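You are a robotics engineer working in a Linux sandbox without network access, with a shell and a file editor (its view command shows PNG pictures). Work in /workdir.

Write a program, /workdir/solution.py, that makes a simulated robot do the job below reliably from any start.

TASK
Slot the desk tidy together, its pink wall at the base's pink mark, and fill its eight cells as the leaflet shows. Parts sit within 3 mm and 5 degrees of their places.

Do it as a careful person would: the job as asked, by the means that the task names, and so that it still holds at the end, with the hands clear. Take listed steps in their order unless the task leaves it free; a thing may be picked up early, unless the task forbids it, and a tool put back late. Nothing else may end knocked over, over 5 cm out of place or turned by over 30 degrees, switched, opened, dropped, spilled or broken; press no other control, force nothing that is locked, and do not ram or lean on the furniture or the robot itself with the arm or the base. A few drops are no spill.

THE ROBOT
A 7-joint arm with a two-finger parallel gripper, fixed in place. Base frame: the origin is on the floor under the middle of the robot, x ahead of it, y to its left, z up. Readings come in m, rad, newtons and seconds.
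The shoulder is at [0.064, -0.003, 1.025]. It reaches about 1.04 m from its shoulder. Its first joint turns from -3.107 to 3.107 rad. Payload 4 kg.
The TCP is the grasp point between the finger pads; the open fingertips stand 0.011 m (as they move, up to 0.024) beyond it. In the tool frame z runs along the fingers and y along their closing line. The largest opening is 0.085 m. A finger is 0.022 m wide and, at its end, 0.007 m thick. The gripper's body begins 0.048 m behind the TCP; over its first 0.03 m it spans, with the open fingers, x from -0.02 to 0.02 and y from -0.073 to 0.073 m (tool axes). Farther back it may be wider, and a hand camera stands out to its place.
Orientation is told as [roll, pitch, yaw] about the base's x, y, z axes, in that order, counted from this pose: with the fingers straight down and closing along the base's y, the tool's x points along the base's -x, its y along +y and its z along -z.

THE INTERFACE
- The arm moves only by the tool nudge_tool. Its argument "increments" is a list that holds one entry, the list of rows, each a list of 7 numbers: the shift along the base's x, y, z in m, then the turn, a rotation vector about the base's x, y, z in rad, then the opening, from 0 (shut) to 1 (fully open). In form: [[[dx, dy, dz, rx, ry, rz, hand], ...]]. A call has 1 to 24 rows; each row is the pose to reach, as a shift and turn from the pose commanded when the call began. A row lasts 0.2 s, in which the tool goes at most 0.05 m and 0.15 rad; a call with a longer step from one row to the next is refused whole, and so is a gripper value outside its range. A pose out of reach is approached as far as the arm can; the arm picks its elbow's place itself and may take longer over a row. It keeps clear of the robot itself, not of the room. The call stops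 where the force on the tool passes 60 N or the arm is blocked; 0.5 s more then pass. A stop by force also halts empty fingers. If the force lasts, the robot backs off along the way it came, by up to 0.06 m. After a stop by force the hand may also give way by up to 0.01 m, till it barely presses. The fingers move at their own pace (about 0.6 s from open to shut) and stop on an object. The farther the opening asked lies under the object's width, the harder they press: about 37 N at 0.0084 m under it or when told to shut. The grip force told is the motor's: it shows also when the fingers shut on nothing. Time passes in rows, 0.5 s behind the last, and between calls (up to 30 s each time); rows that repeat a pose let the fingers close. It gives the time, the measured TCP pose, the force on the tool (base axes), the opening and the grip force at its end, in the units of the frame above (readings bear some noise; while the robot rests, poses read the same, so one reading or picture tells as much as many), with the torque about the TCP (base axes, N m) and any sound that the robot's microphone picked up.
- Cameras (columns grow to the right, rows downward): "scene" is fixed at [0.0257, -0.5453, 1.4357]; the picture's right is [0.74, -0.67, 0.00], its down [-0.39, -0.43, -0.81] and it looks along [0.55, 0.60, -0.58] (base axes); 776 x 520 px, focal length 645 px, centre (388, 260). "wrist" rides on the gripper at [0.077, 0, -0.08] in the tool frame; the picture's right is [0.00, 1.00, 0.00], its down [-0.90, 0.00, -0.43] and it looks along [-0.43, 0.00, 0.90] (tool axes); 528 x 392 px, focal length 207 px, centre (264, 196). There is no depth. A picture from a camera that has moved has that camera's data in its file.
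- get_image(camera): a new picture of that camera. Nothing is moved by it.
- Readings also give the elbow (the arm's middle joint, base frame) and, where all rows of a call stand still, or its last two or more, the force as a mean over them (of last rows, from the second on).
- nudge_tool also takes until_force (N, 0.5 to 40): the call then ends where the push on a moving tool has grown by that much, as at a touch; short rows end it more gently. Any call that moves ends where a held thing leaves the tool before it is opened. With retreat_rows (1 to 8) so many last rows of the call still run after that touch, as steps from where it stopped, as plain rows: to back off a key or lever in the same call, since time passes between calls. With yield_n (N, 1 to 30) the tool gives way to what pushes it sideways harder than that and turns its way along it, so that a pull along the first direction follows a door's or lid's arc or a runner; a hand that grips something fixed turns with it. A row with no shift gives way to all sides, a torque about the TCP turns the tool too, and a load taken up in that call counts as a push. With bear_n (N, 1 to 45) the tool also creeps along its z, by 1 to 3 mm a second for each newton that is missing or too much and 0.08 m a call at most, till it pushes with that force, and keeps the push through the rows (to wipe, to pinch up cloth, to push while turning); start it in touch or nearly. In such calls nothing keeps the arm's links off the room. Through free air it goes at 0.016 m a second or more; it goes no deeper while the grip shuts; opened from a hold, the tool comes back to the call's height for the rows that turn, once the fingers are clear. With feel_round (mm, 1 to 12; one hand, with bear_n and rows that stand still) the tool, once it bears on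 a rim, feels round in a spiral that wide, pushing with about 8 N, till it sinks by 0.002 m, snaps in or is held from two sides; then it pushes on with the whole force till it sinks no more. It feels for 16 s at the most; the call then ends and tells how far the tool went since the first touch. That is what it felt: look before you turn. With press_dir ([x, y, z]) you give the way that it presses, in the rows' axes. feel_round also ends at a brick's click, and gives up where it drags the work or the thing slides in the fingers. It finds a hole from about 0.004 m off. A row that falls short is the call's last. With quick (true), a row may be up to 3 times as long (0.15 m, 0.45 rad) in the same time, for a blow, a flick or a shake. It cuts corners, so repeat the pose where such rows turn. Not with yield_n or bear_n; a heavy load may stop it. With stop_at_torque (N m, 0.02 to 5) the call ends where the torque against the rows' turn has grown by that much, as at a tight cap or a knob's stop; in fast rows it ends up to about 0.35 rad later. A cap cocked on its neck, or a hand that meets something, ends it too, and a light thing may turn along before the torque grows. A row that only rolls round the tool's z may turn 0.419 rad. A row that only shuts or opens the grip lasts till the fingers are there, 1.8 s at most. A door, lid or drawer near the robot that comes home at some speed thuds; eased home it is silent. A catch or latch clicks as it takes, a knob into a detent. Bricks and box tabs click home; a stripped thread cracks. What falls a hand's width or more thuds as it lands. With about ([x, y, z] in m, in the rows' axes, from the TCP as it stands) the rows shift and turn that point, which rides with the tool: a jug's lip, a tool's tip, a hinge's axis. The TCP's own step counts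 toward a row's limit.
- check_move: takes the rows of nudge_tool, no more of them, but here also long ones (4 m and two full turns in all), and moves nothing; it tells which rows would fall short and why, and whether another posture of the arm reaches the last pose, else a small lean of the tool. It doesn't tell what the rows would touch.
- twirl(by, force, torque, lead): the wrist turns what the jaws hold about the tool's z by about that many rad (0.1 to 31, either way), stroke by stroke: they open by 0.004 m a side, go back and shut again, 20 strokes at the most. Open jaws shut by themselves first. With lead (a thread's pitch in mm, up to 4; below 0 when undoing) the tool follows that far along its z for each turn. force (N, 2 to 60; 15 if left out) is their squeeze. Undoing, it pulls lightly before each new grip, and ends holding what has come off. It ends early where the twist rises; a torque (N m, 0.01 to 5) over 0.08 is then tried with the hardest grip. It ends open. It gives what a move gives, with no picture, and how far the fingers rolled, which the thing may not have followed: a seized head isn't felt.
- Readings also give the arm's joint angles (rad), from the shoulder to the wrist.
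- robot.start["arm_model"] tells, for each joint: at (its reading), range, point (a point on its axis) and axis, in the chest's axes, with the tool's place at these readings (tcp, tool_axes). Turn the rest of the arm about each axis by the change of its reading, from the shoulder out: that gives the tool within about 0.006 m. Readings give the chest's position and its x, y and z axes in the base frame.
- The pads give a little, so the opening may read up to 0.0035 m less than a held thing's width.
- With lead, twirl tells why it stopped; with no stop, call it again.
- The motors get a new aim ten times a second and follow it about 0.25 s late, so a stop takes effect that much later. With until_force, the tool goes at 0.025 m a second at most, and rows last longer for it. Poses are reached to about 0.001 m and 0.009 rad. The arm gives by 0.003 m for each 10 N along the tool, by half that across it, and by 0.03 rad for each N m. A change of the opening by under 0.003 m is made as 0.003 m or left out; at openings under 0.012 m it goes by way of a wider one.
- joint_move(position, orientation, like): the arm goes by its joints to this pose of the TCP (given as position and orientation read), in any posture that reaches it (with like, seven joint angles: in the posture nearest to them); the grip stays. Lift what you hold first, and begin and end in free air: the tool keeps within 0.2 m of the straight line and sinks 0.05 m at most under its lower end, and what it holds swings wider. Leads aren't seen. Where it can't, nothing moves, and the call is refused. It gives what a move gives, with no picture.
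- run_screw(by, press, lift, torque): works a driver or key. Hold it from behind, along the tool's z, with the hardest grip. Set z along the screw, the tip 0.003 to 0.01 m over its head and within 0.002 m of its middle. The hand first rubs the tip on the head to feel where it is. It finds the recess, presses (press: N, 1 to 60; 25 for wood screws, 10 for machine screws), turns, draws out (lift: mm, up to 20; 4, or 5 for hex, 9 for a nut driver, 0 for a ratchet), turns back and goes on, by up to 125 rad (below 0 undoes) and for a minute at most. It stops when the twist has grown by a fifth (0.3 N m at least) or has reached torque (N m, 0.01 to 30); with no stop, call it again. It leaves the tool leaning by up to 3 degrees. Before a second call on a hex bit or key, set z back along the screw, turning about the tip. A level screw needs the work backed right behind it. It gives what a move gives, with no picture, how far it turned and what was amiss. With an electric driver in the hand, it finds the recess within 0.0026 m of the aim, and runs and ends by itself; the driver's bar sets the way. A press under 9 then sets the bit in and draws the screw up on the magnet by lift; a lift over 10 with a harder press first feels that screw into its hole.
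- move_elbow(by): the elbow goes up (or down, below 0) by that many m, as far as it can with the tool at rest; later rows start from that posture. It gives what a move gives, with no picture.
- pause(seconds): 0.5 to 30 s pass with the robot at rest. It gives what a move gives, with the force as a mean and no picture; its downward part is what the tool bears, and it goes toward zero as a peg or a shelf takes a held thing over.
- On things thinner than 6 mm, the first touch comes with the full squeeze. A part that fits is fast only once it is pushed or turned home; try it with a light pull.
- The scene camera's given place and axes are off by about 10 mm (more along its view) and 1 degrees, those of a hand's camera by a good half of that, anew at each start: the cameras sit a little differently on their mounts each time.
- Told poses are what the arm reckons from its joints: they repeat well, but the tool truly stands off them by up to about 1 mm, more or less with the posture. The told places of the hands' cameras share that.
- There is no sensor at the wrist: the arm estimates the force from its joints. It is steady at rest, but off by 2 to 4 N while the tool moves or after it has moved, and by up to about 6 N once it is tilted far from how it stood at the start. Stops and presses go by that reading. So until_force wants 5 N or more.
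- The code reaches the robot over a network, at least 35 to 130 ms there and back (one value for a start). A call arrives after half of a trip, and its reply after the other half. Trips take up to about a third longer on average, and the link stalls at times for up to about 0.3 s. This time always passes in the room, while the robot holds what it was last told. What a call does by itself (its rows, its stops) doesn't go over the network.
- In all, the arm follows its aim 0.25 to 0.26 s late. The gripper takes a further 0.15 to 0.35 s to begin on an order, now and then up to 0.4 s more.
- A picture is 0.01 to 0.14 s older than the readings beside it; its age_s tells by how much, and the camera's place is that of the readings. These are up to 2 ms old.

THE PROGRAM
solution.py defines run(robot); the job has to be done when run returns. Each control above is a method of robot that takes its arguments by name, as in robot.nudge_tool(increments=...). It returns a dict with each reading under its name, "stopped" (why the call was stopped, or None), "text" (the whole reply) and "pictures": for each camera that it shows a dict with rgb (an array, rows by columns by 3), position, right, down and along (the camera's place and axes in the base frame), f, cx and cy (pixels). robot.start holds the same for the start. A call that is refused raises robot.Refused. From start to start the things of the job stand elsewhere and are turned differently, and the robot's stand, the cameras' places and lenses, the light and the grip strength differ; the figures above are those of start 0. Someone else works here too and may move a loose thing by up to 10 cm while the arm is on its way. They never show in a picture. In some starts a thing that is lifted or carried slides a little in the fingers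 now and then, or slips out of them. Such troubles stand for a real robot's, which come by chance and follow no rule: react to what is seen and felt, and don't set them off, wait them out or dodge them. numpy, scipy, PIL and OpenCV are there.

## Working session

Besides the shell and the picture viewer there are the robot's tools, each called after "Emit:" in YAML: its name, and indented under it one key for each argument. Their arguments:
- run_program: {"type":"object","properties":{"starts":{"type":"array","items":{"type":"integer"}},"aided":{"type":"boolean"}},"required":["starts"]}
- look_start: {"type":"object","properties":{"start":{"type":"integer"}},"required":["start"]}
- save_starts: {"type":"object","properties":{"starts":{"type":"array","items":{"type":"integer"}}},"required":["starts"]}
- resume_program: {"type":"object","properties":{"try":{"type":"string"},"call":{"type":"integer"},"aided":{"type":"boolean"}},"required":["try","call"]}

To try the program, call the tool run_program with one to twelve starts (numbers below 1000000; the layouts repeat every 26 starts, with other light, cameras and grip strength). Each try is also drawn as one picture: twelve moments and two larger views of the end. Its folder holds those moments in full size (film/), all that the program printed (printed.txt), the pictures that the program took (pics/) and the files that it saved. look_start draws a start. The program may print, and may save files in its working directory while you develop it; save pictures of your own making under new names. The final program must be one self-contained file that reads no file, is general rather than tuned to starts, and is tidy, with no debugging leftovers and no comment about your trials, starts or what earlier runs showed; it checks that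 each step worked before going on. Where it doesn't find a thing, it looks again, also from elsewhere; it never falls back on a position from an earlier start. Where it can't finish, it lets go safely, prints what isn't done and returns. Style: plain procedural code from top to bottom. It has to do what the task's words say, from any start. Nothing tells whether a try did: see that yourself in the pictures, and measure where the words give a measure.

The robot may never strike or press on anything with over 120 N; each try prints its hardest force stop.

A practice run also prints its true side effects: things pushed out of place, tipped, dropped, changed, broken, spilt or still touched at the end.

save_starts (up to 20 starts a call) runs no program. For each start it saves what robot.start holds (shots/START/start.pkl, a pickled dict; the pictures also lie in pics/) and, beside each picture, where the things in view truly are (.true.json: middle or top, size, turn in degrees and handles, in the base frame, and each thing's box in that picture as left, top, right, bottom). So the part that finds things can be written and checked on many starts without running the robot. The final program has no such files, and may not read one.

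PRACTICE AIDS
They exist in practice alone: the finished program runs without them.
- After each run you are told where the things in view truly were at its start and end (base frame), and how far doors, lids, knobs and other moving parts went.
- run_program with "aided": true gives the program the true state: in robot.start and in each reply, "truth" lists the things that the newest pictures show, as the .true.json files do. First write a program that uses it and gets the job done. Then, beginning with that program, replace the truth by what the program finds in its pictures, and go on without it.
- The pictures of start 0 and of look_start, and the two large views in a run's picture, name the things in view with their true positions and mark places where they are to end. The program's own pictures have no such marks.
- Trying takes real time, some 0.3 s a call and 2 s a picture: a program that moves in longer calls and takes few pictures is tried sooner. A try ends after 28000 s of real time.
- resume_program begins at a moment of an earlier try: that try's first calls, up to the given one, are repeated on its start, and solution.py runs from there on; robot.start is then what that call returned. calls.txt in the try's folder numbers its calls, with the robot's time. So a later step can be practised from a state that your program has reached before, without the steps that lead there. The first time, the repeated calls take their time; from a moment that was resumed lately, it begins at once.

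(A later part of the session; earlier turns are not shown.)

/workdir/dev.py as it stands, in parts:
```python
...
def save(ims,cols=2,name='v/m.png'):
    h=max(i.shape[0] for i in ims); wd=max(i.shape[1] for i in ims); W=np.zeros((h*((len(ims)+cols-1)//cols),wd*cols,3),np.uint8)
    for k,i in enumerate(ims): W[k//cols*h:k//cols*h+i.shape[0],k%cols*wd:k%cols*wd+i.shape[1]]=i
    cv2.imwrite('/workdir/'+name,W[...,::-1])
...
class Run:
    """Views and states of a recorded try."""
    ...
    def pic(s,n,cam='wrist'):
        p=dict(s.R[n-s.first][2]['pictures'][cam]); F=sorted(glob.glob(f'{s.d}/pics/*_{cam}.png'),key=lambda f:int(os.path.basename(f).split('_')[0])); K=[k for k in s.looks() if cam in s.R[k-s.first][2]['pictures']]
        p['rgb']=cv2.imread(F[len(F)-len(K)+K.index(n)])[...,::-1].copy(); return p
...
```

```bash
cd /workdir && cat src/e_find.py src/f_steps.py
```

```text
# ---------------------------------------------------------------- finding things

# Tool poses by the base: x and y from its middle, height, spin, lean and side.
CLOSE_LOOKS = [(-0.04, 0, 0.9, 0, 0, 0), (0, -0.02, 0.9, -80, 0, 0), (-0.03, 0.02, 0.9, -30, -15, 20),
               (-0.04, -0.03, 0.9, 20, 25, -20), (0, 0.02, 0.9, 80, 0, 0)]
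WIDE_LOOKS = [(-0.03, 0.22, 1.0, 20, 15, 0), (-0.16, 0.32, 1.02, 10, 0, 0), (-0.15, 0.02, 1.04, 0, 0, 0),
              (-0.16, -0.3, 1.02, -10, 0, 0), (-0.03, -0.38, 1.0, -10, 10, 0), (-0.03, -0.2, 1.0, -10, 10, 0)]
TABLE, MAT, BASE_TOP = 0.74, 0.746, 0.761


def make_parts():
    """All parts in the leaflet's order, each with its seat in the base's frame."""
    parts = []
    for colour, height, x in (('teal', 64, 48), ('yellow', 52, 0), ('pink', 40, -48)):
        parts.append(make_long_wall(colour, height))
        parts[-1].seat = shift(x * MM, 0, 0) @ turn('z', 90)
    for number, y in enumerate((0, 96, -96, 48, -48)):
        parts.append(make_cross_wall(number + 1))
        parts[-1].seat = shift(0, y * MM, 0)
    items = {one.colour: one for one in make_items()}
    for colour, x, y in (('green', 24, 72), ('orange', 24, 24), ('purple', 24, -24), ('blue', 24, -72),
                         ('black', -24, 24), ('red', -24, 72), ('yellow', -24, -24), ('teal', -24, -72)):
        parts.append(items[colour])
        parts[-1].seat = shift(x * MM, y * MM, 0)
    return parts


def make_scenery(w, middle, depth, length):
    """The mat, the racks, and a slope that keeps the hand off what stands behind the mat."""
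    mat = thing('mat', 'mat', 'wood', [block('wood', (-depth / 2, depth / 2), (-length / 2, length / 2), (-6, 0))])
    slope = thing('slope', 'slope', 'wood', [piece('wood', [(depth / 2 + x, y, z) for y in (-900, 900)
                                                            for x, z in ((0, 0), (400, 0), (400, 500))])])
    mat.pose = slope.pose = middle
    scenery = [mat, slope]
    for one in w.things:
        if one.kind in ('long', 'cross') and one.pose is not None:
            scenery.append(thing('rack', 'rack', 'wood', [block('wood', (-45, 45), (-11.5, 11.5), (0, 22))]))
            scenery[-1].pose = shift(*one.pose[:2, 3], w.mat) @ turn('z', heading(one.pose[:, 0]))
    return scenery


def look_from(w, x, y, height, *angles):
    travel(w, drawn_in(tool_pose(np.r_[w.base.pose[:2, 3] + (x, y), height], *angles)))
    view = look(w)
    w.offsets.append(view.told[:3, 3] - w.reply['position'])
    return view


def spot_base(w):
    """Looks for the base from high up, from one place after another."""
    for x, y in ((0, 0), (0.06, -0.15), (0.06, 0.15), (-0.1, -0.3), (-0.1, 0.3)):
        travel(w, shift(x, y, 0) @ HOME)
        view = look(w)
        w.offset = view.told[:3, 3] - w.reply['position']
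        if find_base(w, [view], w.base, BASE_TOP) > 0.4:
            w.base.pose = shift(*w.base.pose[:2, 3], BASE_TOP) @ turn('z', heading(w.base.pose[:, 0]))
            return view
    raise Setback('the base was not found')


def get_bearings(w):
    """Finds the base, learns from it how the camera sits and sees colours, and finds all the parts."""
    views = [spot_base(w)]
    balance_colours(w, views, w.base)
    for place in CLOSE_LOOKS:
        views.append(look_from(w, *place))
        calibrate(w, views, w.base, (12, 8, 4, 3, 2))
    balance_colours(w, views, w.base)
    wide = [look_from(w, *place) for place in WIDE_LOOKS]
    w.offset = np.mean(w.offsets, axis=0)
    if calibrate(w, views + wide, w.base, (6, 4, 3, 2, 2)) < 0.4:
        raise Setback('the camera could not be calibrated on the base')
    w.table, w.mat = TABLE + w.base.pose[2, 3] - BASE_TOP, MAT + w.base.pose[2, 3] - BASE_TOP
    w.scenery = make_scenery(w, *find_mat(w, views[:1] + wide))
    locate(w, views[:1] + wide)
    w.scenery = make_scenery(w, *find_mat(w, views[:1] + wide))


def known(w, *without):
    return [one for one in w.things if one.pose is not None and not any(one is o for o in without)]


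def overlaps(one, others):
    """Whether the thing's core reaches into another thing."""
    core = apply(one.pose, one.middle + np.linspace(0, 0.7, 5)[:, None, None] * (one.corners - one.middle))
    return any(((apply(inverse(o.pose), core) @ o.hull[:, :3].T + o.hull[:, 3]).max(-1) < 0.002).any() for o in others)


def locate(w, views):
    """Searches the views for all things whose place isn't known."""
    for name, group in itertools.groupby([o for o in w.things if o.pose is None], lambda o: (o.kind, o.colour)):
        group = list(group)
        results = search(w, views, group[0], known(w), 2 + 2 * len(group))
        for one in group:
            while results and one.pose is None:
                rating, one.pose = results.pop(0)
                if rating < 0.2 or overlaps(one, known(w, one)):
                    one.pose = None
        places = sorted((o.pose for o in group if o.pose is not None),
                        key=lambda p: np.linalg.norm(p[:3, 3] - w.base.pose[:3, 3]))
        for one, place in itertools.zip_longest(group, places):
            one.pose = place


def survey(w):
    """Looks all over the table for the things whose place isn't known."""
    set_opening(w, FULL_OPENING)
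    locate(w, [look_from(w, *place) for place in WIDE_LOOKS])


def refit_tidy(w, views):
    """Follows the base and the walls on it, which may have been pushed a little."""
    placed = [one for one in w.things if one.placed]
    frame, before = [one for one in placed if one.kind in ('base', 'long', 'cross')], w.base.pose
    items = [one for one in placed if one.kind in ('box', 'tube')]
    share = fit(w, views, frame, known(w, *frame), slack_of(3, 3, 0.1, yaw=1.5), (8, 5, 3, 2), before)
    for one in items:
        one.pose = w.base.pose @ inverse(before) @ one.pose
    return share


def refit_held(w, view):
    """Finds how the thing sits in the fingers. It is taken to have slid only if that fits the picture better."""
    one, tool, others, spans = w.held, tool_of(w, view), known(w, w.held), (10, 6, 4, 3, 2)
    starts = [tool @ shift(x * MM, 0, z * MM) @ turn('y', pivot) @ inverse(w.grip)
              for x, z, pivot in ((0, 0, 0), (6, 0, 0), (-6, 0, 0), (0, 8, 0), (0, 4, 7), (0, 4, -7))]
    rating = best_fit(w, [view], one, others, starts[:1], slack_of(0.5, 0.3, 0.5, 0.3, 0.3, 0.5), spans, tool)
    unslid = one.pose
    slid = best_fit(w, [view], one, others, starts, slack_of(3, 0.3, 3, 0.3, 4, 0.6), spans, tool)
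    rating, one.pose = (slid, one.pose) if slid > 1.15 * rating else (rating, unslid)
    w.grip = inverse(one.pose) @ tool
    return rating


def refit_loose(w, views, one):
    """Finds exactly where a thing rests whose place is roughly known. Gives a rating by the last view."""
    settle(w, views, one, known(w, one), (10, 6, 4, 3, 2))
    return best_fit(w, views[-1:], one, known(w, one), [one.pose], slack_of(0.3, 0.3, 0.3, 0.1, 0.1, 0.3), (2,))


# ---------------------------------------------------------------- handling

def pick(w, one, grip):
    """Looks at the thing from close by, and takes it."""
    w.opening = wide_opening(one)
    rise = apply(one.pose, one.corners)[:, 2].max() + 0.012 - lowest(one.pose @ grip, load_of(w))
    travel(w, raised(w, shift(0, 0, rise + 0.04) @ one.pose @ grip))
    views = []
    for _ in range(2):
        views.append(look(w))
        if refit_loose(w, views, one) < 0.2:
            one.pose = None
            raise Setback(f'the {one.name} is no longer where it was')
        if len(views) == 1:
            move(w, [drawn_in(shift(0, 0, rise) @ one.pose @ grip)])
    if not drive(w, [drawn_in(shift(0, 0, rise - 0.004) @ one.pose @ grip), one.pose @ grip], touch=9):
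        raise Setback(f'the fingers met something on their way to the {one.name}')
    if not set_opening(w, 0, one.width - 0.0005):
        set_opening(w, wide_opening(one))
        raise Setback(f'the fingers did not close on the {one.name} as they should')
    w.held, w.grip, one.placed = one, grip, False


def release(w, opening):
    one = w.held
    one.pose = measured(w) @ inverse(w.grip)
    set_opening(w, opening)
    w.held = None


def line_up(w, goal):
    """Looks at the held thing and the tidy, and brings the thing to a pose given in the base's frame."""
    view = look(w)
    refit_held(w, view)
    refit_tidy(w, [view])
    move(w, [drawn_in(w.base.pose @ goal @ w.grip)])


def slot_long_wall(w, seat):
    """Leans the wall so that one edge of its tabs finds the slots, draws it home and rights it."""
    slots = pose(seat[:3, 3])

    def leaning(x, y, z, lean):
        return slots @ shift(x * MM, y * MM, z * MM) @ turn('y', -lean) @ shift(3 * MM, 0, 9 * MM) @ inverse(slots) @ seat

    def follow(*stations):
        return drive(w, [w.base.pose @ leaning(*s) @ w.grip for s in stations], touch=18, step=0.003)

    travel(w, w.base.pose @ leaning(0, 0, 35, 16) @ w.grip)
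    line_up(w, leaning(0, 0, 8, 16))
    line_up(w, leaning(0, 0, 4, 16))
    follow((0, 0, -2.3, 16), (-2, 1.2, -2.8, 16), (-4, -1.2, -3.2, 16), (-5.5, 0, -3.6, 16))
    follow((-4.5, 0, -4.5, 11), (-4, 0, -6, 6))
    follow((-3.5, 0, -8, 2), (-3, 0, -10.5, 0))


def slot_cross_wall(w, seat):
    travel(w, w.base.pose @ shift(0, 0, 0.07) @ seat @ w.grip)
    line_up(w, shift(0, 0, 0.04) @ seat)
    line_up(w, shift(0, 0, 0.036) @ seat)
    drive(w, [w.base.pose @ shift(0, 0, -0.002) @ seat @ w.grip], touch=10, step=0.004)


def fill_cell(w, seat):
    travel(w, w.base.pose @ shift(0, 0, 0.1) @ seat @ w.grip)
    line_up(w, shift(0, 0, 0.07) @ seat)
    line_up(w, shift(0, 0, 0.066) @ seat)
    drive(w, [w.base.pose @ shift(0, 0, -0.001) @ seat @ w.grip], touch=7, step=0.005)


def set_down(w, goal):
    """Puts the held thing on the mat."""
    travel(w, shift(0, 0, 0.03) @ goal @ w.grip)
    refit_held(w, look(w))
    move(w, [shift(0, 0, 0.012) @ goal @ w.grip])
    drive(w, [shift(0, 0, -0.002) @ goal @ w.grip], touch=7, step=0.004)
    one = w.held
    release(w, wide_opening(one))
    one.pose = goal


def misfit(w, one):
    """How far the thing is from its seat: m and degrees."""
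    misses = [untwist(inverse(seat @ pose(one.middle)) @ one.pose @ pose(one.middle)) for _, seat in seats_of(w, one)]
    miss = min(misses, key=lambda m: np.linalg.norm(m[3:]))
    return np.linalg.norm(miss[:3]), np.degrees(np.linalg.norm(miss[3:5] if one.kind == 'tube' else miss[3:]))


def inspect(w, one):
    """Backs away from a part that has been put in, and looks whether it sits in its place."""
    move(w, upright_path(w, w.aim)[1:])
    set_opening(w, FULL_OPENING)
    view = look(w)
    refit_tidy(w, [view])
    fit(w, [view], [one], known(w, one), slack_of(3, 3, 3, 3, 3, 3), (8, 5, 3, 2))
    distance, angle = misfit(w, one)
    one.placed = True


def advance(w, one):
    """Makes one move that brings the part nearer to its seat."""
    if one.pose is None:
        survey(w)
        return
    way, seating = plan_step(w, one)
    if not way:
        one, seating = in_the_way(w, one), False
        way = one and (plan_stand(w, one) or plan_lay(w, one))
        if not way:
            raise Setback('there is no room for the hand')
    one.pose, grip, goal = way
    seat = inverse(w.base.pose) @ goal
    pick(w, one, grip)
    if not seating:
        set_down(w, goal)
        return
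    {'long': slot_long_wall, 'cross': slot_cross_wall}.get(one.kind, fill_cell)(w, seat)
    release(w, slight_opening(one))
    if one.kind == 'long':
        for slot in w.base.pieces:
            if slot.colour == 'hole' and abs(slot.corners[:, 0].mean() - seat[0, 3]) < 0.01:
                slot.colour = 'wood'
    inspect(w, one)


def make_world(robot):
    base = make_base()
    base.placed = True
    return SimpleNamespace(robot=robot, reply=robot.start, aim=None, opening=FULL_OPENING, held=None, grip=None,
                           offset=np.zeros(3), offsets=[], mount=MOUNT, balance=np.ones(3), table=TABLE, mat=MAT,
                           base=base, things=[base] + make_parts(), scenery=[])


def work(w):
    for one in w.things:
        for _ in range(6):
            if one.placed:
                break
            try:
                advance(w, one)
            except Setback as setback:
                print(setback)
                if w.held:
                    raise


def run(robot):
    w = make_world(robot)
    swing_to(w, HOME)
    get_bearings(w)
    work(w)
    travel(w, HOME)
```

```bash
cd /workdir && cat dev.py tail.py build.py ed.py x_slip.py st.py; ls runs; ls runs/017* | head -40
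```

```text
import pickle,glob,time,sys,os
import numpy as np,cv2
np.set_printoptions(suppress=True,precision=2,linewidth=190)
SRC=''.join(open(f).read() for f in sorted(glob.glob('/workdir/src/*.py')))
open('/workdir/sol.py','w').write(SRC)
from sol import *
def truths(t): return t['things'] if isinstance(t,dict) else t
def load(d):
    L=pickle.load(open(d+'/log.pkl','rb'))
    V=[make_view(p,r['grip_width']) for c,p,r,t in L if c=='wrist']
    off=np.mean([v.told[:3,3]-l[2]['position'] for v,l in zip(V,[l for l in L if l[0]=='wrist'])],0)
    w=SimpleNamespace(offset=off,mount=MOUNT.copy(),balance=np.ones(3))
    T={}
    for l in L:
        for t in truths(l[3]): T[t['name']+(str(round(t['centre'][1],2)) if 'cross' in t['name'] else '')]=t
    return w,V,T
def draw(w,view,group,others=[],sc=2,span=2):
    im=np.clip(shade(w,view,'rgb'),0,255).astype(np.uint8); im=cv2.resize(im,None,fx=sc,fy=sc,interpolation=cv2.INTER_CUBIC)
    fr=cv2.resize(shade(w,view,'free'),None,fx=sc,fy=sc); im[(fr>0.2)&(fr<0.8)]=(255,255,0)
    for g in group:
        P,px,n,c=outline(w,view,[g],[o for o in group+others if o is not g])
        if not len(P): continue
        o,s=find_edges(w,view,px,n,c,span)
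        for q,oo,ss in zip(px,o,s):
            cv2.circle(im,tuple(np.round((q+.5)*sc-.5).astype(int).tolist()),1 if sc>2 else 0,(0,255,255) if ss>0.35 and abs(oo)<1 else (255,0,0),-1)
    return im
def save(ims,cols=2,name='v/m.png'):
    h=max(i.shape[0] for i in ims); wd=max(i.shape[1] for i in ims); W=np.zeros((h*((len(ims)+cols-1)//cols),wd*cols,3),np.uint8)
    for k,i in enumerate(ims): W[k//cols*h:k//cols*h+i.shape[0],k%cols*wd:k%cols*wd+i.shape[1]]=i
    cv2.imwrite('/workdir/'+name,W[...,::-1])
kit=make_items
def true_scene(T,P):
    S=[]; b=make_base(); b.pose=P; S.append(b)
    for c,h in (('pink',40),('yellow',52),('teal',64)):
        t=T[f'long {c} wall']; o=make_long_wall(c,h); o.pose=shift(*t['centre'][:2],0.755)@turn('z',90); S.append(o)
    for k,(n,t) in enumerate([(n,t) for n,t in T.items() if 'cross' in n]):
        o=make_cross_wall(k); o.pose=shift(*t['centre'][:2],0.746); S.append(o)
    for o in kit():
        t=[t for n,t in T.items() if n.split()[0]==o.colour and 'wall' not in n][0]; o.true=t
        if t['foot_top_z'][1]-t['foot_top_z'][0]<0.05:
            o.lying=True; o.pose=shift(*t['centre'])@turn('z',(t['yaw']+180 if o.kind=='box' else 180+(t['yaw']%180-90)))@turn('y',90)@shift(0,0,-o.top/2)
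        else: o.lying=False; o.pose=shift(*t['centre'])@turn('z',t['yaw'])@shift(0,0,-o.top/2)
        S.append(o)
    return S

def crop(w,v,o,oth,sc=5,half=45):
    c=project(w,v,apply(o.pose,o.middle)).astype(int); im=draw(w,v,[o],oth,sc=sc); im=np.pad(im,((half*sc,)*2,(half*sc,)*2,(0,0)))
    c=np.clip(c,0,[527,391]); return im[c[1]*sc:(c[1]+2*half)*sc,c[0]*sc:(c[0]+2*half)*sc]

def rec_of(d):
    d=glob.glob(f'/workdir/runs/{d:03d}_*')[0] if isinstance(d,int) else d
    R=pickle.load(open(d+'/rec.pkl','rb')); return d,[r for r in R if not isinstance(r[2],str)]
class Run:
    """Views and states of a recorded try."""
    def __init__(s,d,first=0):
        s.d,s.R=rec_of(d); s.first=first
    def pic(s,n,cam='wrist'):
        p=dict(s.R[n-s.first][2]['pictures'][cam]); F=sorted(glob.glob(f'{s.d}/pics/*_{cam}.png'),key=lambda f:int(os.path.basename(f).split('_')[0])); K=[k for k in s.looks() if cam in s.R[k-s.first][2]['pictures']]
        p['rgb']=cv2.imread(F[len(F)-len(K)+K.index(n)])[...,::-1].copy(); return p
    def view(s,n): return make_view(s.pic(n),s.R[n-s.first-1][2].get('grip_width',0.085))
    def looks(s): return [n+s.first for n,r in enumerate(s.R) if r[0]=='get_image']
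    def states(s): return sorted(int(os.path.basename(f)[1:-4]) for f in glob.glob(s.d+'/w*.pkl'))
    def w(s,n): return pickle.load(open(f'{s.d}/w{n}.pkl','rb'))
class Replay:
    Refused=RuntimeError
    def __init__(s,run,n=0): s.run=run; s.n=n; s.start=run.R[n-run.first][2]
    def __getattr__(s,name):
        def call(**kw):
            s.n+=1
            if s.n-s.run.first>=len(s.run.R): raise StopIteration('end of record')
            nm,_,r=s.run.R[s.n-s.run.first]
            if nm!=name: raise StopIteration(f'diverged at {s.n}: {name} for {nm}')
            r=dict(r)
            if name=='get_image': r['pictures']={kw['camera']:s.run.pic(s.n,kw['camera'])}
            return r
        return call
def byname(w,n): return [o for o in w.things if o.name.startswith(n)][0]
def wire(w,v,things,sc=3,im=None,col=(0,255,0)):
    im=cv2.resize(np.clip(v.rgb*w.balance*1.2,0,255).astype(np.uint8),None,fx=sc,fy=sc,interpolation=cv2.INTER_CUBIC) if im is None else im
    for o in things:
        for p in o.pieces:
            for q in project(w,v,apply(o.pose,p.corners)): cv2.circle(im,tuple(np.round((q+.5)*sc-.5).astype(int).tolist()),2,col,-1)
    return im
def cut(im,c,sc,hw,hh=None):
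    hh=hh or hw; im=np.pad(im,((hh*sc,)*2,(hw*sc,)*2,(0,0))); c=np.clip(np.array(c).astype(int),0,[527,391]); return im[c[1]*sc:(c[1]+2*hh)*sc,c[0]*sc:(c[0]+2*hw)*sc]
import sol
def replay(r,n,hook=None,fn=None):
    """Re-runs a recorded try from a saved state; hook(name,call,w,args,result) after each refit."""
    w=r.w(n); w.robot=Replay(r,n); old={}
    def wrap(name):
        f=old[name]=getattr(sol,name)
        def g(w,*a,**k):
            res=f(w,*a,**k)
            if hook: hook(name,w.robot.n,w,a,res)
            return res
        setattr(sol,name,g)
    for name in ('refit_held','refit_tidy','refit_loose','misfit'): wrap(name)
    try: (fn or sol.work)(w)
    except StopIteration as e: pass
    finally:
        for k,f in old.items(): setattr(sol,k,f)
    return w


# ======== development wrapper
import pickle as _pk, time as _tm, traceback as _tb, sys as _sys
np.set_printoptions(suppress=True, precision=1, linewidth=200)
_L = []; _W = [None]; _S = dict(n=0, truth={}, rec=[], depth=0)
def _log(*a):
    _L.append(f"{_S['n']:4d} " + ' ' * _S['depth'] + ' '.join(str(x) for x in a))
class _Rec:
    def __init__(s, robot): s._r = robot; s.start = robot.start; s.Refused = robot.Refused; _S['rec'].append(('start', {}, s._strip(robot.start)))
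    def _strip(s, r): return {k: ({c: {a: b for a, b in p.items() if a != 'rgb'} for c, p in v.items()} if k == 'pictures' else v) for k, v in r.items()}
    def __getattr__(s, name):
        def call(**kw):
            try: r = getattr(s._r, name)(**kw)
            except Exception as e:
                _log('REFUSED', name, e); _S['rec'].append((name, kw, str(e))); raise
            _S['n'] += 1; _S['rec'].append((name, kw, s._strip(r)))
            t = r.get('truth')
            if t: _S['truth'] = t['things'] if isinstance(t, dict) else t
            if r.get('stopped'): _log('STOP', r['stopped'][:150])
            for l in r.get('text', '').split('\n'):
                if l.split(':')[0] not in r and not l.startswith('joints allow') and name == 'nudge_tool' and not r.get('stopped'): _log('TEXT', l[:170])
            return r
        return call
def _true(one):
    if one is None or one.pose is None or not _S['truth']: return ''
    c = apply(one.pose, one.middle)
    T = [t for t in _S['truth'] if (('cross' in t['name']) if one.kind == 'cross' else one.colour in t['name'].split()[:2] and ('wall' in t['name']) == (one.kind == 'long'))]
    if not T: return 'notruth'
    t = min(T, key=lambda t: np.linalg.norm(c - t['centre']))
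    return f"err{(c - t['centre']) * 1000} tilt {tilt(one.pose[:3, 2]):.1f}/{t['tilt']} yaw {heading(one.pose[:, 0]):.1f}/{t['yaw']}"
def _six(m): v = untwist(m); return np.r_[v[:3] * 1000, np.degrees(v[3:])]
def _wrap(name, pre=None, post=None):
    if name not in globals(): return
    f = globals()[name]
    def g(*a, **k):
        keep = pre(*a, **k) if pre else None
        _S['depth'] += 1
        try: r = f(*a, **k)
        except Setback as e:
            if getattr(e, 'said', 0) == 0: _log('SETBACK', e); e.said = 1
            raise
        finally: _S['depth'] -= 1
        if post: post(r, keep, *a, **k)
        return r
    globals()[name] = g
def _save(w):
    r, w.robot = w.robot, None
    try: _pk.dump(w, open(f"w{_S['n']}.pkl", 'wb'))
    finally: w.robot = r
def _adv(w, one): _W[0] = w; _save(w); _log('== ADVANCE', one.name, 't', w.reply['clock'], 'cpu', round(_tm.process_time()))
def _drv(r, k, w, way, touch=None, **kw):
    e = _six(inverse(way[-1]) @ measured(w)); d = (measured(w)[:3, 3] - way[-1][:3, 3]) * 1000
    if touch or not r or np.abs(e[:3]).max() > 1.5 or np.abs(e[3:]).max() > 0.8:
        _log('drive', r, 'touch', touch, 'miss', d, e[3:], 'F', np.array(w.reply['contact_force']), 'w', w.reply['grip_width'], *(['J', np.array(w.reply['joint angles'])] if not r and not touch else []))
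def _pick(w, one, grip, *a):
    _log('pick', one.name, 'at', one.pose[:3, 3] * 1000, 'grip', grip[:3, 3] * 1000, 'lean', round(tilt(-grip[:3, 2])), 'spin', round(np.degrees(to_numbers(one.pose @ grip)[5])))
def _loc(r, k, w, *a):
    for o in k: _log('located', o.name, None if o.pose is None else apply(o.pose, o.middle) * 1000, _true(o))
_wrap('advance', _adv)
_wrap('drive', None, _drv)
_wrap('pick', _pick)
_wrap('locate', lambda w, *a: [o for o in w.things if o.pose is None], _loc)
_wrap('search', None, lambda r, k, w, v, one, *a: _log('search', one.name, [round(float(x[0]), 2) for x in r[:8]]))
_wrap('calibrate', None, lambda r, k, w, v, *a: len(v) > 6 and _log('calibrate', round(r, 2), w.base.pose[:3, 3] * 1000, round(heading(w.base.pose[:, 0]), 2)))
_wrap('set_opening', None, lambda r, k, w, o, *a: o == 0 and _log('grip', w.reply['grip_width'], w.reply['grasp_force']))
_wrap('refit_loose', lambda w, v, one: one.pose, lambda r, k, w, v, one: _log('loose', one.name, round(r, 2), _six(inverse(k) @ one.pose), _true(one)))
_wrap('refit_held', lambda w, *a: w.grip, lambda r, k, w, *a: _log('held', round(r, 2), _six(k @ inverse(w.grip)), _true(w.held)))
_wrap('refit_tidy', lambda w, *a: w.base.pose, lambda r, k, w, *a: _log('tidy', round(r, 2), _six(inverse(k) @ w.base.pose)[[0, 1, 2, 5]]))
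_wrap('misfit', None, lambda r, k, w, one: _log('misfit', one.name, round(r[0] * 1000, 1), round(r[1], 1), _true(one)))
exec(_EXTRA)
_run = run
def run(robot):
    try:
        if _RESUME:
            w = _pk.loads(__import__('base64').b64decode(_RESUME[1])); _S['n'] = _RESUME[0]; w.robot = _Rec(robot); work(w); travel(w, HOME)
        else: _run(_Rec(robot))
    except BaseException:
        _log(_tb.format_exc()); print('CRASH', _L[-1][-300:]); raise SystemExit
    finally:
        open('log.txt', 'w').write('\n'.join(_L) + '\n'); _pk.dump(_S['rec'], open('rec.pkl', 'wb'))
import glob,sys,base64,os
src=''.join(open(f).read() for f in sorted(glob.glob('/workdir/src/*.py')))
open('/workdir/sol.py','w').write(src)
a=sys.argv[1:]
if a[:1]==['final']: open('/workdir/solution.py','w').write(src); sys.exit()
extra=''; res=None
for x in a:
    if x.endswith('.pkl'): res=(int(os.path.basename(x)[1:-4]),base64.b64encode(open(x,'rb').read()).decode())
    elif x.endswith('.py'): extra=open(x).read()
open('/workdir/solution.py','w').write(src+f'\n_EXTRA={extra!r}\n_RESUME={res!r}\n'+open('/workdir/tail.py').read())
def sub(f,a,b,n=1):
    import glob
    f=glob.glob('/workdir/src/'+f+'*')[0] if len(f)==1 else '/workdir/'+f
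    s=open(f).read(); assert s.count(a)>=1,(f,a); assert n!=1 or s.count(a)==1,('many',a); open(f,'w').write(s.replace(a,b))
def func(f,name,new):
    """replace a whole top-level function"""
    import glob,re
    f=glob.glob('/workdir/src/'+f+'*')[0]; s=open(f).read()
    m=re.search(r'^def '+name+r'\(.*?(?=\n\n\n|\n?\Z)',s,re.S|re.M); assert m,name
    new=new.strip('\n')
    open(f,'w').write(s[:m.start()]+new+s[m.end():] if new else s[:m.start()-3]+s[m.end():])
def _rel(w):
    one=w.held; T=[t for t in _S['truth'] if (('cross' in t['name']) if one.kind == 'cross' else one.colour in t['name'].split()[:2] and ('wall' in t['name']) == (one.kind == 'long'))]
    if not T: return None
    t=min(T,key=lambda t:np.linalg.norm(np.array(t['centre'])-w.reply['position']))
    return (apply(inverse(measured(w)),np.array(t['centre']))-apply(inverse(w.grip),one.middle))*1000,t['tilt'],t['yaw']
def work(w):
    # picks every wall, carries it about, and puts it back
    for rounds in range(1):
      for one in w.things[1:9]:
        try:
            way,_=plan_step(w,one); one.pose,grip,goal=way; home=one.pose
            pick(w,one,grip); at=w.aim
            move(w,upright_path(w,w.aim)[1:]); look(w); _log('REL',one.name,_rel(w))
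            travel(w,shift(0,0,0.08)@goal@grip); look(w); _log('REL',one.name,_rel(w))
            {'long': slot_long_wall, 'cross': slot_cross_wall}[one.kind](w,inverse(w.base.pose)@goal); release(w,slight_opening(one)); inspect(w,one)
        except Setback as e:
            set_opening(w,0.085); travel(w,shift(0,0,0.2)@home@grip); look(w); _log('TRUTH',[t for t in _S['truth'] if 'wall' in t['name']]); return
import re,sys,glob,numpy as np
def nums(s): return np.array([float(x) for x in s.split()])
for d in sorted(sum([glob.glob(f'runs/{a}*') for a in sys.argv[1:]],[])):
    print('##',d); cur=''
    for l in open(d+'/log.txt'):
        l=l.rstrip()
        if 'ADVANCE' in l: cur=' '.join(l.split()[3:6]).replace(' t','')
        m=re.search(r'held ([\d.]+) \[(.*?)\]',l)
        if m:
            v=nums(m[2])
            if np.abs(v[:3]).max()>2.5 or np.abs(v[3:]).max()>2.5 or float(m[1])<0.45: print(cur,'|',re.sub(' +',' ',l)[:130])
        m=re.search(r'loose .*? ([\d.]+) \[(.*?)\]',l)
        if m:
            v=nums(m[2])
            if np.abs(v[:3]).max()>7 or float(m[1])<0.3: print(re.sub(' +',' ',l)[:130])
        m=re.search(r'tidy ([\d.]+) \[(.*?)\]',l)
        if m and (float(m[1])<0.35 or np.abs(nums(m[2])).max()>2.5): print(cur,'|',re.sub(' +',' ',l)[:130])
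003_start17
004_start0
005_start20
006_start0
007_start0
008_start20
009_start20
010_start21
011_start104
011_start105
011_start108
011_start109
011_start112
011_start114
011_start116
011_start117
012_start0
013_start0
014_start3
015_start3
016_start11
016_start2
016_start20
016_start3
017_start30
017_start31
017_start32
017_start33
017_start34
017_start35
017_start36
017_start37
017_start38
017_start39
runs/017_start30:
calls.txt
film
film.png
log.txt
pics
printed.txt
rec.pkl
solution.py

runs/017_start31:
calls.txt
film
film.png
log.txt
pics
printed.txt
rec.pkl
solution.py

runs/017_start32:
calls.txt
film
film.png
log.txt
pics
printed.txt
rec.pkl
solution.py

runs/017_start33:
calls.txt
film
film.png
log.txt
pics
printed.txt
rec.pkl
solution.py
```

```bash
cd /workdir && for s in 31 33 34 36; do echo "## $s"; grep -E "REL|held|pick|SETBACK|misfit|STOP" runs/017_start$s/log.txt | cut -c1-170 | sed 's/  */ /g' | head -48; done
```

```text
## 31
 25 pick teal wall at [660.1 295.6 755.2] grip [ 0. 0. 61.5] lean 0 spin 90
 33 REL teal wall (array([-0.4, -0.4, 0.1]), 0, -90.0)
 35 REL teal wall (array([-0.4, -0.1, 0.9]), 0, -90.0)
 37 held 0.77 [-0.1 0. -0.1 0. 0. 0.1] err[-0.3 0.3 0.5] tilt 16.1/16 yaw 90.1/-90.0
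 39 held 0.81 [-0.1 0. -0.1 0. 0. -0. ] err[0. 0.4 0.5] tilt 16.1/16 yaw 90.1/-90.0
 47 misfit teal wall 0.7 0.1 err[-0.1 -0.1 1.6] tilt 0.1/0 yaw 90.0/-90.0
 47 pick yellow wall at [610.1 295.2 755.3] grip [ 0. 0. 49.5] lean 0 spin 90
 55 REL yellow wall (array([ 0.2, -0.2, 0.8]), 0, -90.0)
 57 REL yellow wall (array([-0.4, 0.5, 0.8]), 0, -90.0)
 59 held 0.87 [-0. -0. -0. 0.1 0. 0. ] err[-0.6 -0.2 1.3] tilt 16.1/16 yaw 89.8/-90.0
 61 held 0.84 [-0. 0. -0. 0. 0. 0.] err[-0.1 -0.4 0.7] tilt 16.2/16 yaw 89.8/-90.0
 69 misfit yellow wall 0.7 0.1 err[ 0.1 -0.2 1.6] tilt 0.1/0 yaw 89.9/-90.0
 69 pick pink wall at [560.1 295.1 755.6] grip [ 0. 0. 45.5] lean 0 spin 90
 77 REL pink wall (array([0.5, 0.1, 1.1]), 0, -90.0)
 79 REL pink wall (array([0.9, 0.1, 1.1]), 0, -90.0)
 81 held 0.76 [-0.1 -0. -0.1 0. 0. -0. ] err[-1.5 -0.2 5. ] tilt 15.9/16 yaw 90.2/-90.0
 83 held 0.76 [-0. 0. -0.1 0. 0. 0. ] err[-1. -0.2 3.8] tilt 15.9/16 yaw 90.2/-90.0
## 33
 25 pick teal wall at [760.2 393.1 755.7] grip [ 0. 0. 59.] lean 50 spin 90
 33 REL teal wall (array([0.6, 0.7, 1.8]), 0, -90.0)
 35 REL teal wall (array([0.9, 0.5, 2.1]), 0, -90.0)
 37 held 0.56 [-0. 0.1 -0. 0. 0. -0. ] err[-0.5 -1.8 0.7] tilt 15.9/16 yaw 90.2/-90.0
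 39 held 0.55 [-0. 0.1 -0. 0. 0. -0. ] err[-1.3 -1.4 0.6] tilt 16.4/16 yaw 90.2/-90.0
 47 misfit teal wall 0.3 0.5 err[-0.7 -1.1 1.6] tilt 0.5/0 yaw 90.4/-90.0
 47 pick yellow wall at [710.4 393.4 755.8] grip [ 0. 0. 48.] lean 30 spin 90
 55 REL yellow wall (array([ 1.4, -0.4, 0.7]), 0, -90.0)
 57 REL yellow wall (array([1. , 0.6, 1.1]), 0, -90.0)
 59 held 0.81 [-0.1 0. -0.1 0. 0. 0. ] err[-0.5 -1.4 -0.2] tilt 16.1/16 yaw 90.6/-89.0
 61 held 0.71 [-0.1 0.1 -0. 0. 0. 0. ] err[-0.6 -1.2 0.8] tilt 16.1/16 yaw 90.6/-89.0
 69 misfit yellow wall 0.5 0.3 err[-0.7 -1.6 0.9] tilt 0.3/0 yaw 90.3/-90.0
 69 pick pink wall at [660.4 394.1 756. ] grip [ 0. 0. 44.8] lean 15 spin 90
 77 REL pink wall (array([1.4, 0. , 1.6]), 0, -90.0)
 79 REL pink wall (array([ 0.7, -0.1, 1. ]), 0, -89.0)
 81 held 0.84 [-0. 0. -0. 0. 0. 0.] err[-0.2 -1.3 0.5] tilt 16.0/16 yaw 90.3/-90.0
 83 held 0.86 [-0. 0.1 0. 0. -0. -0. ] err[-0. -0.8 0.6] tilt 16.0/16 yaw 90.4/-90.0
 91 misfit pink wall 0.1 0.4 err[-0.7 -1.6 1.2] tilt 0.4/0 yaw 90.3/-90.0
 91 pick cross wall 1 at [709.3 -75.8 747.6] grip [21. 0. 56.2] lean 0 spin 0
 99 REL cross wall 1 (array([ 0.6, -0.4, 1.5]), 0, -90.0)
 101 REL cross wall 1 (array([ 0.2, -0.2, 1.4]), 0, -89.0)
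 103 held 0.57 [-0.1 0. 1.6 -0. 3. 0. ] err[ 1.4 -1.4 2.9] tilt 2.9/0 yaw 0.6/-89.0
 105 held 0.54 [-0.1 0. 0. -0. 0. 0. ] err[ 1.4 -1.2 2.4] tilt 0.2/3 yaw 0.2/-90.0
 107 STOP stopped in row 9: the force on the tool changed by as much as was asked; the commanded pose now lies on the row's line, as far along as the tool got
 111 misfit cross wall 1 14.1 0.5 err[ 1. -0.4 3.3] tilt 0.4/3 yaw 0.1/-90.0
 111 pick cross wall 2 at [ 709.2 -125.7 747.6] grip [21. 0. 56.2] lean 0 spin 0
 119 REL cross wall 2 (array([ 0.4, -0.6, 1.9]), 0, -90.0)
 121 REL cross wall 2 (array([-0.2, -0.4, 2.1]), 0, -90.0)
 123 held 0.56 [-0. -0. 0. -0. 0. 0.1] err[ 0.4 -1.5 1.2] tilt 0.1/0 yaw 0.5/-90.0
 125 held 0.44 [-0.1 0. 0. 0. 0. 0. ] err[-0.1 -0.7 1.5] tilt 0.1/0 yaw 0.5/-90.0
 131 misfit cross wall 2 0.4 0.4 err[-0.2 -0.9 1.6] tilt 0.3/0 yaw 0.8/-89.0
 131 pick cross wall 3 at [ 709.2 -175.7 747.8] grip [21. 0. 56.2] lean 10 spin 0
 139 REL cross wall 3 (array([ 2.1, -0.8, 43.3]), 29, -90.0)
 141 REL cross wall 3 (array([ 1.6, -0.5, 43.5]), 30, -89.0)
 143 held 0.33 [-9.2 0. 0.7 0. 9.4 -0.1] err[-8.4 -0.8 39.2] tilt 9.3/23 yaw 0.9/-89.0
## 34
 25 pick teal wall at [757.9 446.9 755.3] grip [-24. 0. 59.] lean 50 spin 90
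 33 REL teal wall (array([-0.4, 0.1, -0.6]), 0, -90.0)
 35 REL teal wall (array([-1.3, -0.2, 0.2]), 0, -90.0)
 37 held 0.62 [ 0. -0. 1.9 0. 3.3 -0. ] err[-1.5 4.8 4.1] tilt 16.2/16 yaw 89.3/-90.0
 39 held 0.57 [-0. -0. -0. 0. 0. 0.] err[-2.1 4.1 4.6] tilt 15.9/16 yaw 89.9/-89.0
 47 misfit teal wall 2.7 0.4 err[-1.1 3.3 3.4] tilt 0.3/0 yaw 90.0/-90.0
 47 pick yellow wall at [707.9 446.2 755.4] grip [ 0. 0. 48.] lean 30 spin 90
 55 REL yellow wall (array([-0.7, 0.6, -0.5]), 0, -90.0)
 57 REL yellow wall (array([-1.6, 0.6, 0.2]), 0, -90.0)
 59 held 0.65 [-1.6 0. -0.3 0.1 0.6 -0.1] err[-1.2 1.8 1.5] tilt 15.9/16 yaw 89.8/-90.0
 61 held 0.6 [-0.1 0. -0. -0. 0. 0.1] err[-1.6 1.1 0.9] tilt 16.3/16 yaw 89.9/-90.0
 69 misfit yellow wall 0.9 0.6 err[-1.6 1.1 1.1] tilt 0.3/0 yaw 89.7/-90.0
 69 pick pink wall at [657.9 446.5 755.5] grip [24. 0. 44.8] lean 15 spin 90
 77 REL pink wall (array([-0.8, 0.7, 0.7]), 0, -90.0)
 79 REL pink wall (array([-1.5, -0. , 0.5]), 0, -90.0)
 81 held 0.71 [-2.1 -0. 0. 0. 1.1 -0. ] err[-1.6 1.2 0.8] tilt 16.0/16 yaw 89.9/-90.0
 83 held 0.65 [-0. 0. -0. 0. 0. -0.] err[-1.3 1.7 1.5] tilt 16.0/16 yaw 89.8/-90.0
 91 misfit pink wall 0.6 0.9 err[-1.8 -0.2 0.7] tilt 0.5/0 yaw 89.7/-90.0
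 91 pick cross wall 1 at [709. -23.3 746.3] grip [18. 0. 55.5] lean 0 spin 0
 99 REL cross wall 1 (array([1. , 1.1, 0.9]), 0, -90.0)
 101 REL cross wall 1 (array([1.7, 0.8, 0.5]), 0, -90.0)
 103 held 0.56 [-1. -0. 0.3 -0. 0.7 -0. ] err[-1.6 0.3 0.2] tilt 0.6/0 yaw 0.6/-89.0
 105 held 0.56 [-0. -0. 0. -0. 0. -0.] err[-2.1 1.4 1.2] tilt 0.1/1 yaw 0.2/-90.0
 111 misfit cross wall 1 0.8 0.4 err[-1.7 1.2 0.9] tilt 0.3/0 yaw 0.1/-90.0
 111 pick cross wall 2 at [709.6 -73.5 746.9] grip [21. 0. 56.2] lean 0 spin 0
 119 REL cross wall 2 (array([1.3, 1.1, 0.3]), 0, -90.0)
 121 REL cross wall 2 (array([1.8, 1.5, 4.7]), 4, -90.0)
 123 held 0.55 [ 2.8 0. -5.3 0. -4.5 -0. ] err[-1.4 0.5 -0.2] tilt 4.6/4 yaw 0.4/-90.0
 125 held 0.55 [-0. -0. 0. -0. 0. 0.] err[-2. 1.2 -0.4] tilt 0.2/0 yaw 0.0/-90.0
 131 misfit cross wall 2 0.7 0.4 err[-1.6 0.8 0.3] tilt 0.1/0 yaw -0.1/-90.0
 131 pick cross wall 3 at [ 709.1 -123.7 747. ] grip [18. 0. 55.5] lean 0 spin 0
 139 REL cross wall 3 (array([1.3, 0.6, 0.9]), 0, -90.0)
 141 REL cross wall 3 (array([2.2, 1.3, 0.6]), 0, -90.0)
 143 held 0.56 [ 0.1 0. -0. 0. -0. 0. ] err[-1.1 1. 0.1] tilt 0.1/0 yaw 0.3/-90.0
 145 held 0.58 [ 0.1 0. -0. 0. -0. 0. ] err[-1.4 0.6 0.6] tilt 0.0/0 yaw 0.3/-90.0
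 147 STOP stopped in row 5: the force on the tool changed by as much as was asked; the commanded pose now lies on the row's line, as far along as the tool got
 151 misfit cross wall 3 31.3 0.7 err[ 5.3 0.8 10.1] tilt 0.6/10 yaw 0.2/-90.0
 151 pick cross wall 4 at [ 709.3 -173.5 746.9] grip [21. 0. 56.2] lean 10 spin 0
 159 REL cross wall 4 (array([0.7, 1. , 1.2]), 0, -90.0)
 161 REL cross wall 4 (array([1.9, 0.7, 1.2]), 0, -90.0)
 163 held 0.47 [-0.1 -0. 0. -0. 0. -0. ] err[-1.2 1.2 0.6] tilt 0.1/0 yaw 0.3/-90.0
 165 held 0.52 [-0. -0. 0. -0. 0. -0.] err[-2.1 0.9 0.9] tilt 0.1/0 yaw 0.2/-90.0
 167 STOP stopped in row 5: the force on the tool changed by as much as was asked; the commanded pose now lies on the row's line, as far along as the tool got
 171 misfit cross wall 4 32.0 0.7 err[1. 0.9 5.6] tilt 0.7/7 yaw 0.4/-90.0
 171 pick cross wall 5 at [ 709.3 -223.6 746.6] grip [21. 0. 56.2] lean 10 spin 0
 179 REL cross wall 5 (array([1.3, 1. , 0.5]), 0, -90.0)
 181 REL cross wall 5 (array([1.4, 1.3, 3.1]), 4, -90.0)
 183 held 0.5 [ 1.8 -0. -4.7 -0. -3.6 0.1] err[-1.5 1.1 -1.3] tilt 3.7/4 yaw 0.4/-90.0
## 36
 25 pick teal wall at [759.9 345.1 755.3] grip [ 0. 0. 59.] lean 50 spin 90
 33 REL teal wall (array([0.9, 0.3, 0.5]), 0, -90.0)
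 36 REL teal wall (array([-0.1, 0.1, 0.3]), 0, 90.0)
 38 held 0.66 [ 0. 0. 3.2 0.1 3.5 -0.1] err[-1.7 -2.5 3.9] tilt 16.1/16 yaw -89.4/90.0
 40 held 0.64 [ 5.9 -0. -4.8 0. 0.2 -0. ] err[-0.9 -8.1 -1.2] tilt 16.1/17 yaw -89.9/89.0
 48 misfit teal wall 6.8 0.4 err[-1.1 -8.3 -1.5] tilt 0.4/0 yaw -90.4/90.0
 48 pick yellow wall at [709.6 344.4 755.3] grip [ 0. 0. 48.8] lean 15 spin 90
 57 REL yellow wall (array([ 0.4, -0.3, 1.4]), 0, -90.0)
 59 REL yellow wall (array([-0.2, 0.4, 1.2]), 0, -90.0)
 61 held 0.81 [ 2.1 -0.1 -6. 0. -2.1 -0.1] err[ 0.8 1.3 -4.4] tilt 16.0/16 yaw 90.5/-90.0
 63 held 0.76 [-0.1 -0. 0. 0. -0. 0. ] err[ 0.8 0.5 -4.2] tilt 16.1/16 yaw 90.5/-90.0
 71 misfit yellow wall 5.0 0.8 err[-0.9 1.1 -3.4] tilt 0.4/0 yaw 90.6/-89.0
 71 pick pink wall at [659.7 345. 755.4] grip [ 0. 0. 45.5] lean 0 spin 90
 79 REL pink wall (array([-0.8, -0.4, 0.5]), 0, -90.0)
 81 REL pink wall (array([-0.8, 0.6, 0.3]), 0, -90.0)
 83 held 0.84 [-0.7 -0.1 0.6 0. -0.5 -0.1] err[-0.8 -0.3 1.5] tilt 15.8/16 yaw 89.8/-90.0
 85 held 0.86 [-0. 0. 0. 0. -0. 0.] err[-0.9 -0.2 1.4] tilt 15.9/16 yaw 90.3/-90.0
 93 misfit pink wall 10.8 0.5 err[-0.3 -0.6 1.9] tilt 0.3/0 yaw 90.3/-90.0
 93 pick cross wall 1 at [ 709.6 -124.7 746.6] grip [18. 0. 55.5] lean 0 spin 0
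 101 REL cross wall 1 (array([ 1.2, -0.3, 1.6]), 0, -90.0)
 103 REL cross wall 1 (array([ 0.9, -0.1, 1.1]), 0, -90.0)
 105 held 0.53 [ 0.1 -0. 0. -0. -0. 0. ] err[ 0.1 -0.3 1.2] tilt 0.1/0 yaw 0.2/-90.0
 107 held 0.71 [-0.4 -0. 0.8 -0. 0.6 -0. ] err[-0.9 -0.4 2.4] tilt 0.5/0 yaw -0.3/-90.0
 109 STOP stopped in row 6: the force on the tool changed by as much as was asked; the commanded pose now lies on the row's line, as far along as the tool got
 113 misfit cross wall 1 28.1 0.7 err[-8.5 -0.4 9.6] tilt 0.6/12 yaw -0.2/-90.0
 113 pick cross wall 2 at [ 709.1 -175. 747.2] grip [18. 0. 55.5] lean 0 spin 0
 121 REL cross wall 2 (array([ 1.4, -0.2, 1.2]), 0, -90.0)
 123 REL cross wall 2 (array([1.8, 0. , 1.7]), 0, -90.0)
 125 held 0.58 [ 0.1 -0. -0. -0. -0. -0. ] err[-1.2 -0.2 1.4] tilt 0.1/0 yaw 0.2/-90.0
 127 held 0.59 [ 0.1 -0. -0. -0. -0. -0. ] err[-1.2 -0.5 0.8] tilt 0.1/0 yaw 0.2/-90.0
 129 STOP stopped in row 5: the force on the tool changed by as much as was asked; the commanded pose now lies on the row's line, as far along as the tool got
 133 misfit cross wall 2 33.1 4.4 err[-7.5 -0.2 3.6] tilt 1.7/3 yaw 0.9/-89.0
 133 pick cross wall 3 at [ 709.4 -224.9 747.2] grip [21. 0. 56.2] lean 10 spin 0
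 141 REL cross wall 3 (array([-0.1, -0.5, 1.9]), 0, -90.0)
 143 REL cross wall 3 (array([0.9, 0. , 1. ]), 0, -93.0)
 145 held 0.62 [-0. 0. 0. 0. 0. 0.] err[-0.3 -0.3 1.7] tilt 0.3/0 yaw -3.0/-93.0
 147 held 0.6 [-0.1 0. 0. 0. 0. -0. ] err[-1.2 -0.3 1.7] tilt 0.2/0 yaw -4.7/-95.0
 149 STOP stopped in row 11: the force on the tool changed by as much as was asked; the commanded pose now lies on the row's line, as far along as the tool got
 153 misfit cross wall 3 7.8 1.1 err[-3.2 -1.1 -7.9] tilt 0.8/16 yaw -4.7/-96.0
 153 pick cross wall 4 at [ 709.1 -274.8 746.6] grip [27. 0. 57.8] lean 10 spin 0
 161 REL cross wall 4 (array([1.5, 0.1, 0.2]), 0, -90.0)
 163 REL cross wall 4 (array([1.2, 0. , 0.8]), 0, -94.0)
 165 held 0.56 [ 0.1 -0. -0. -0. -0. 0. ] err[-1. -0.3 0.8] tilt 0.2/0 yaw -3.8/-94.0
 167 held 0.53 [ 0.1 -0. -0. -0. -0. -0. ] err[-1.2 0.2 1. ] tilt 0.1/0 yaw -5.1/-95.0
 169 STOP stopped in row 11: the force on the tool changed by as much as was asked; the commanded pose now lies on the row's line, as far along as the tool got
 173 misfit cross wall 4 6.5 0.5 err[-1. -0.6 -0. ] tilt 0.4/1 yaw -5.8/-96.0
 173 pick cross wall 5 at [ 709.4 -324.6 746.7] grip [21. 0. 56.2] lean 17 spin 0
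 181 REL cross wall 5 (array([0.3, 0. , 1.5]), 0, -90.0)
```

```bash
cd /workdir && cat > q5.py <<'E'
from dev import *
ims=[]
for s,ns in ((31,(79,81,83)),(33,(33,37,103)),(34,(143,145,123))):
    r=Run(f'runs/017_start{s}')
    for n in ns:
        im=r.pic(n)['rgb']; cv2.putText(im,f'{s}/{n}',(5,20),0,0.6,(255,255,255),2); ims.append(im)
save(ims,3)
E
python q5.py
```

```text
(no output)
```

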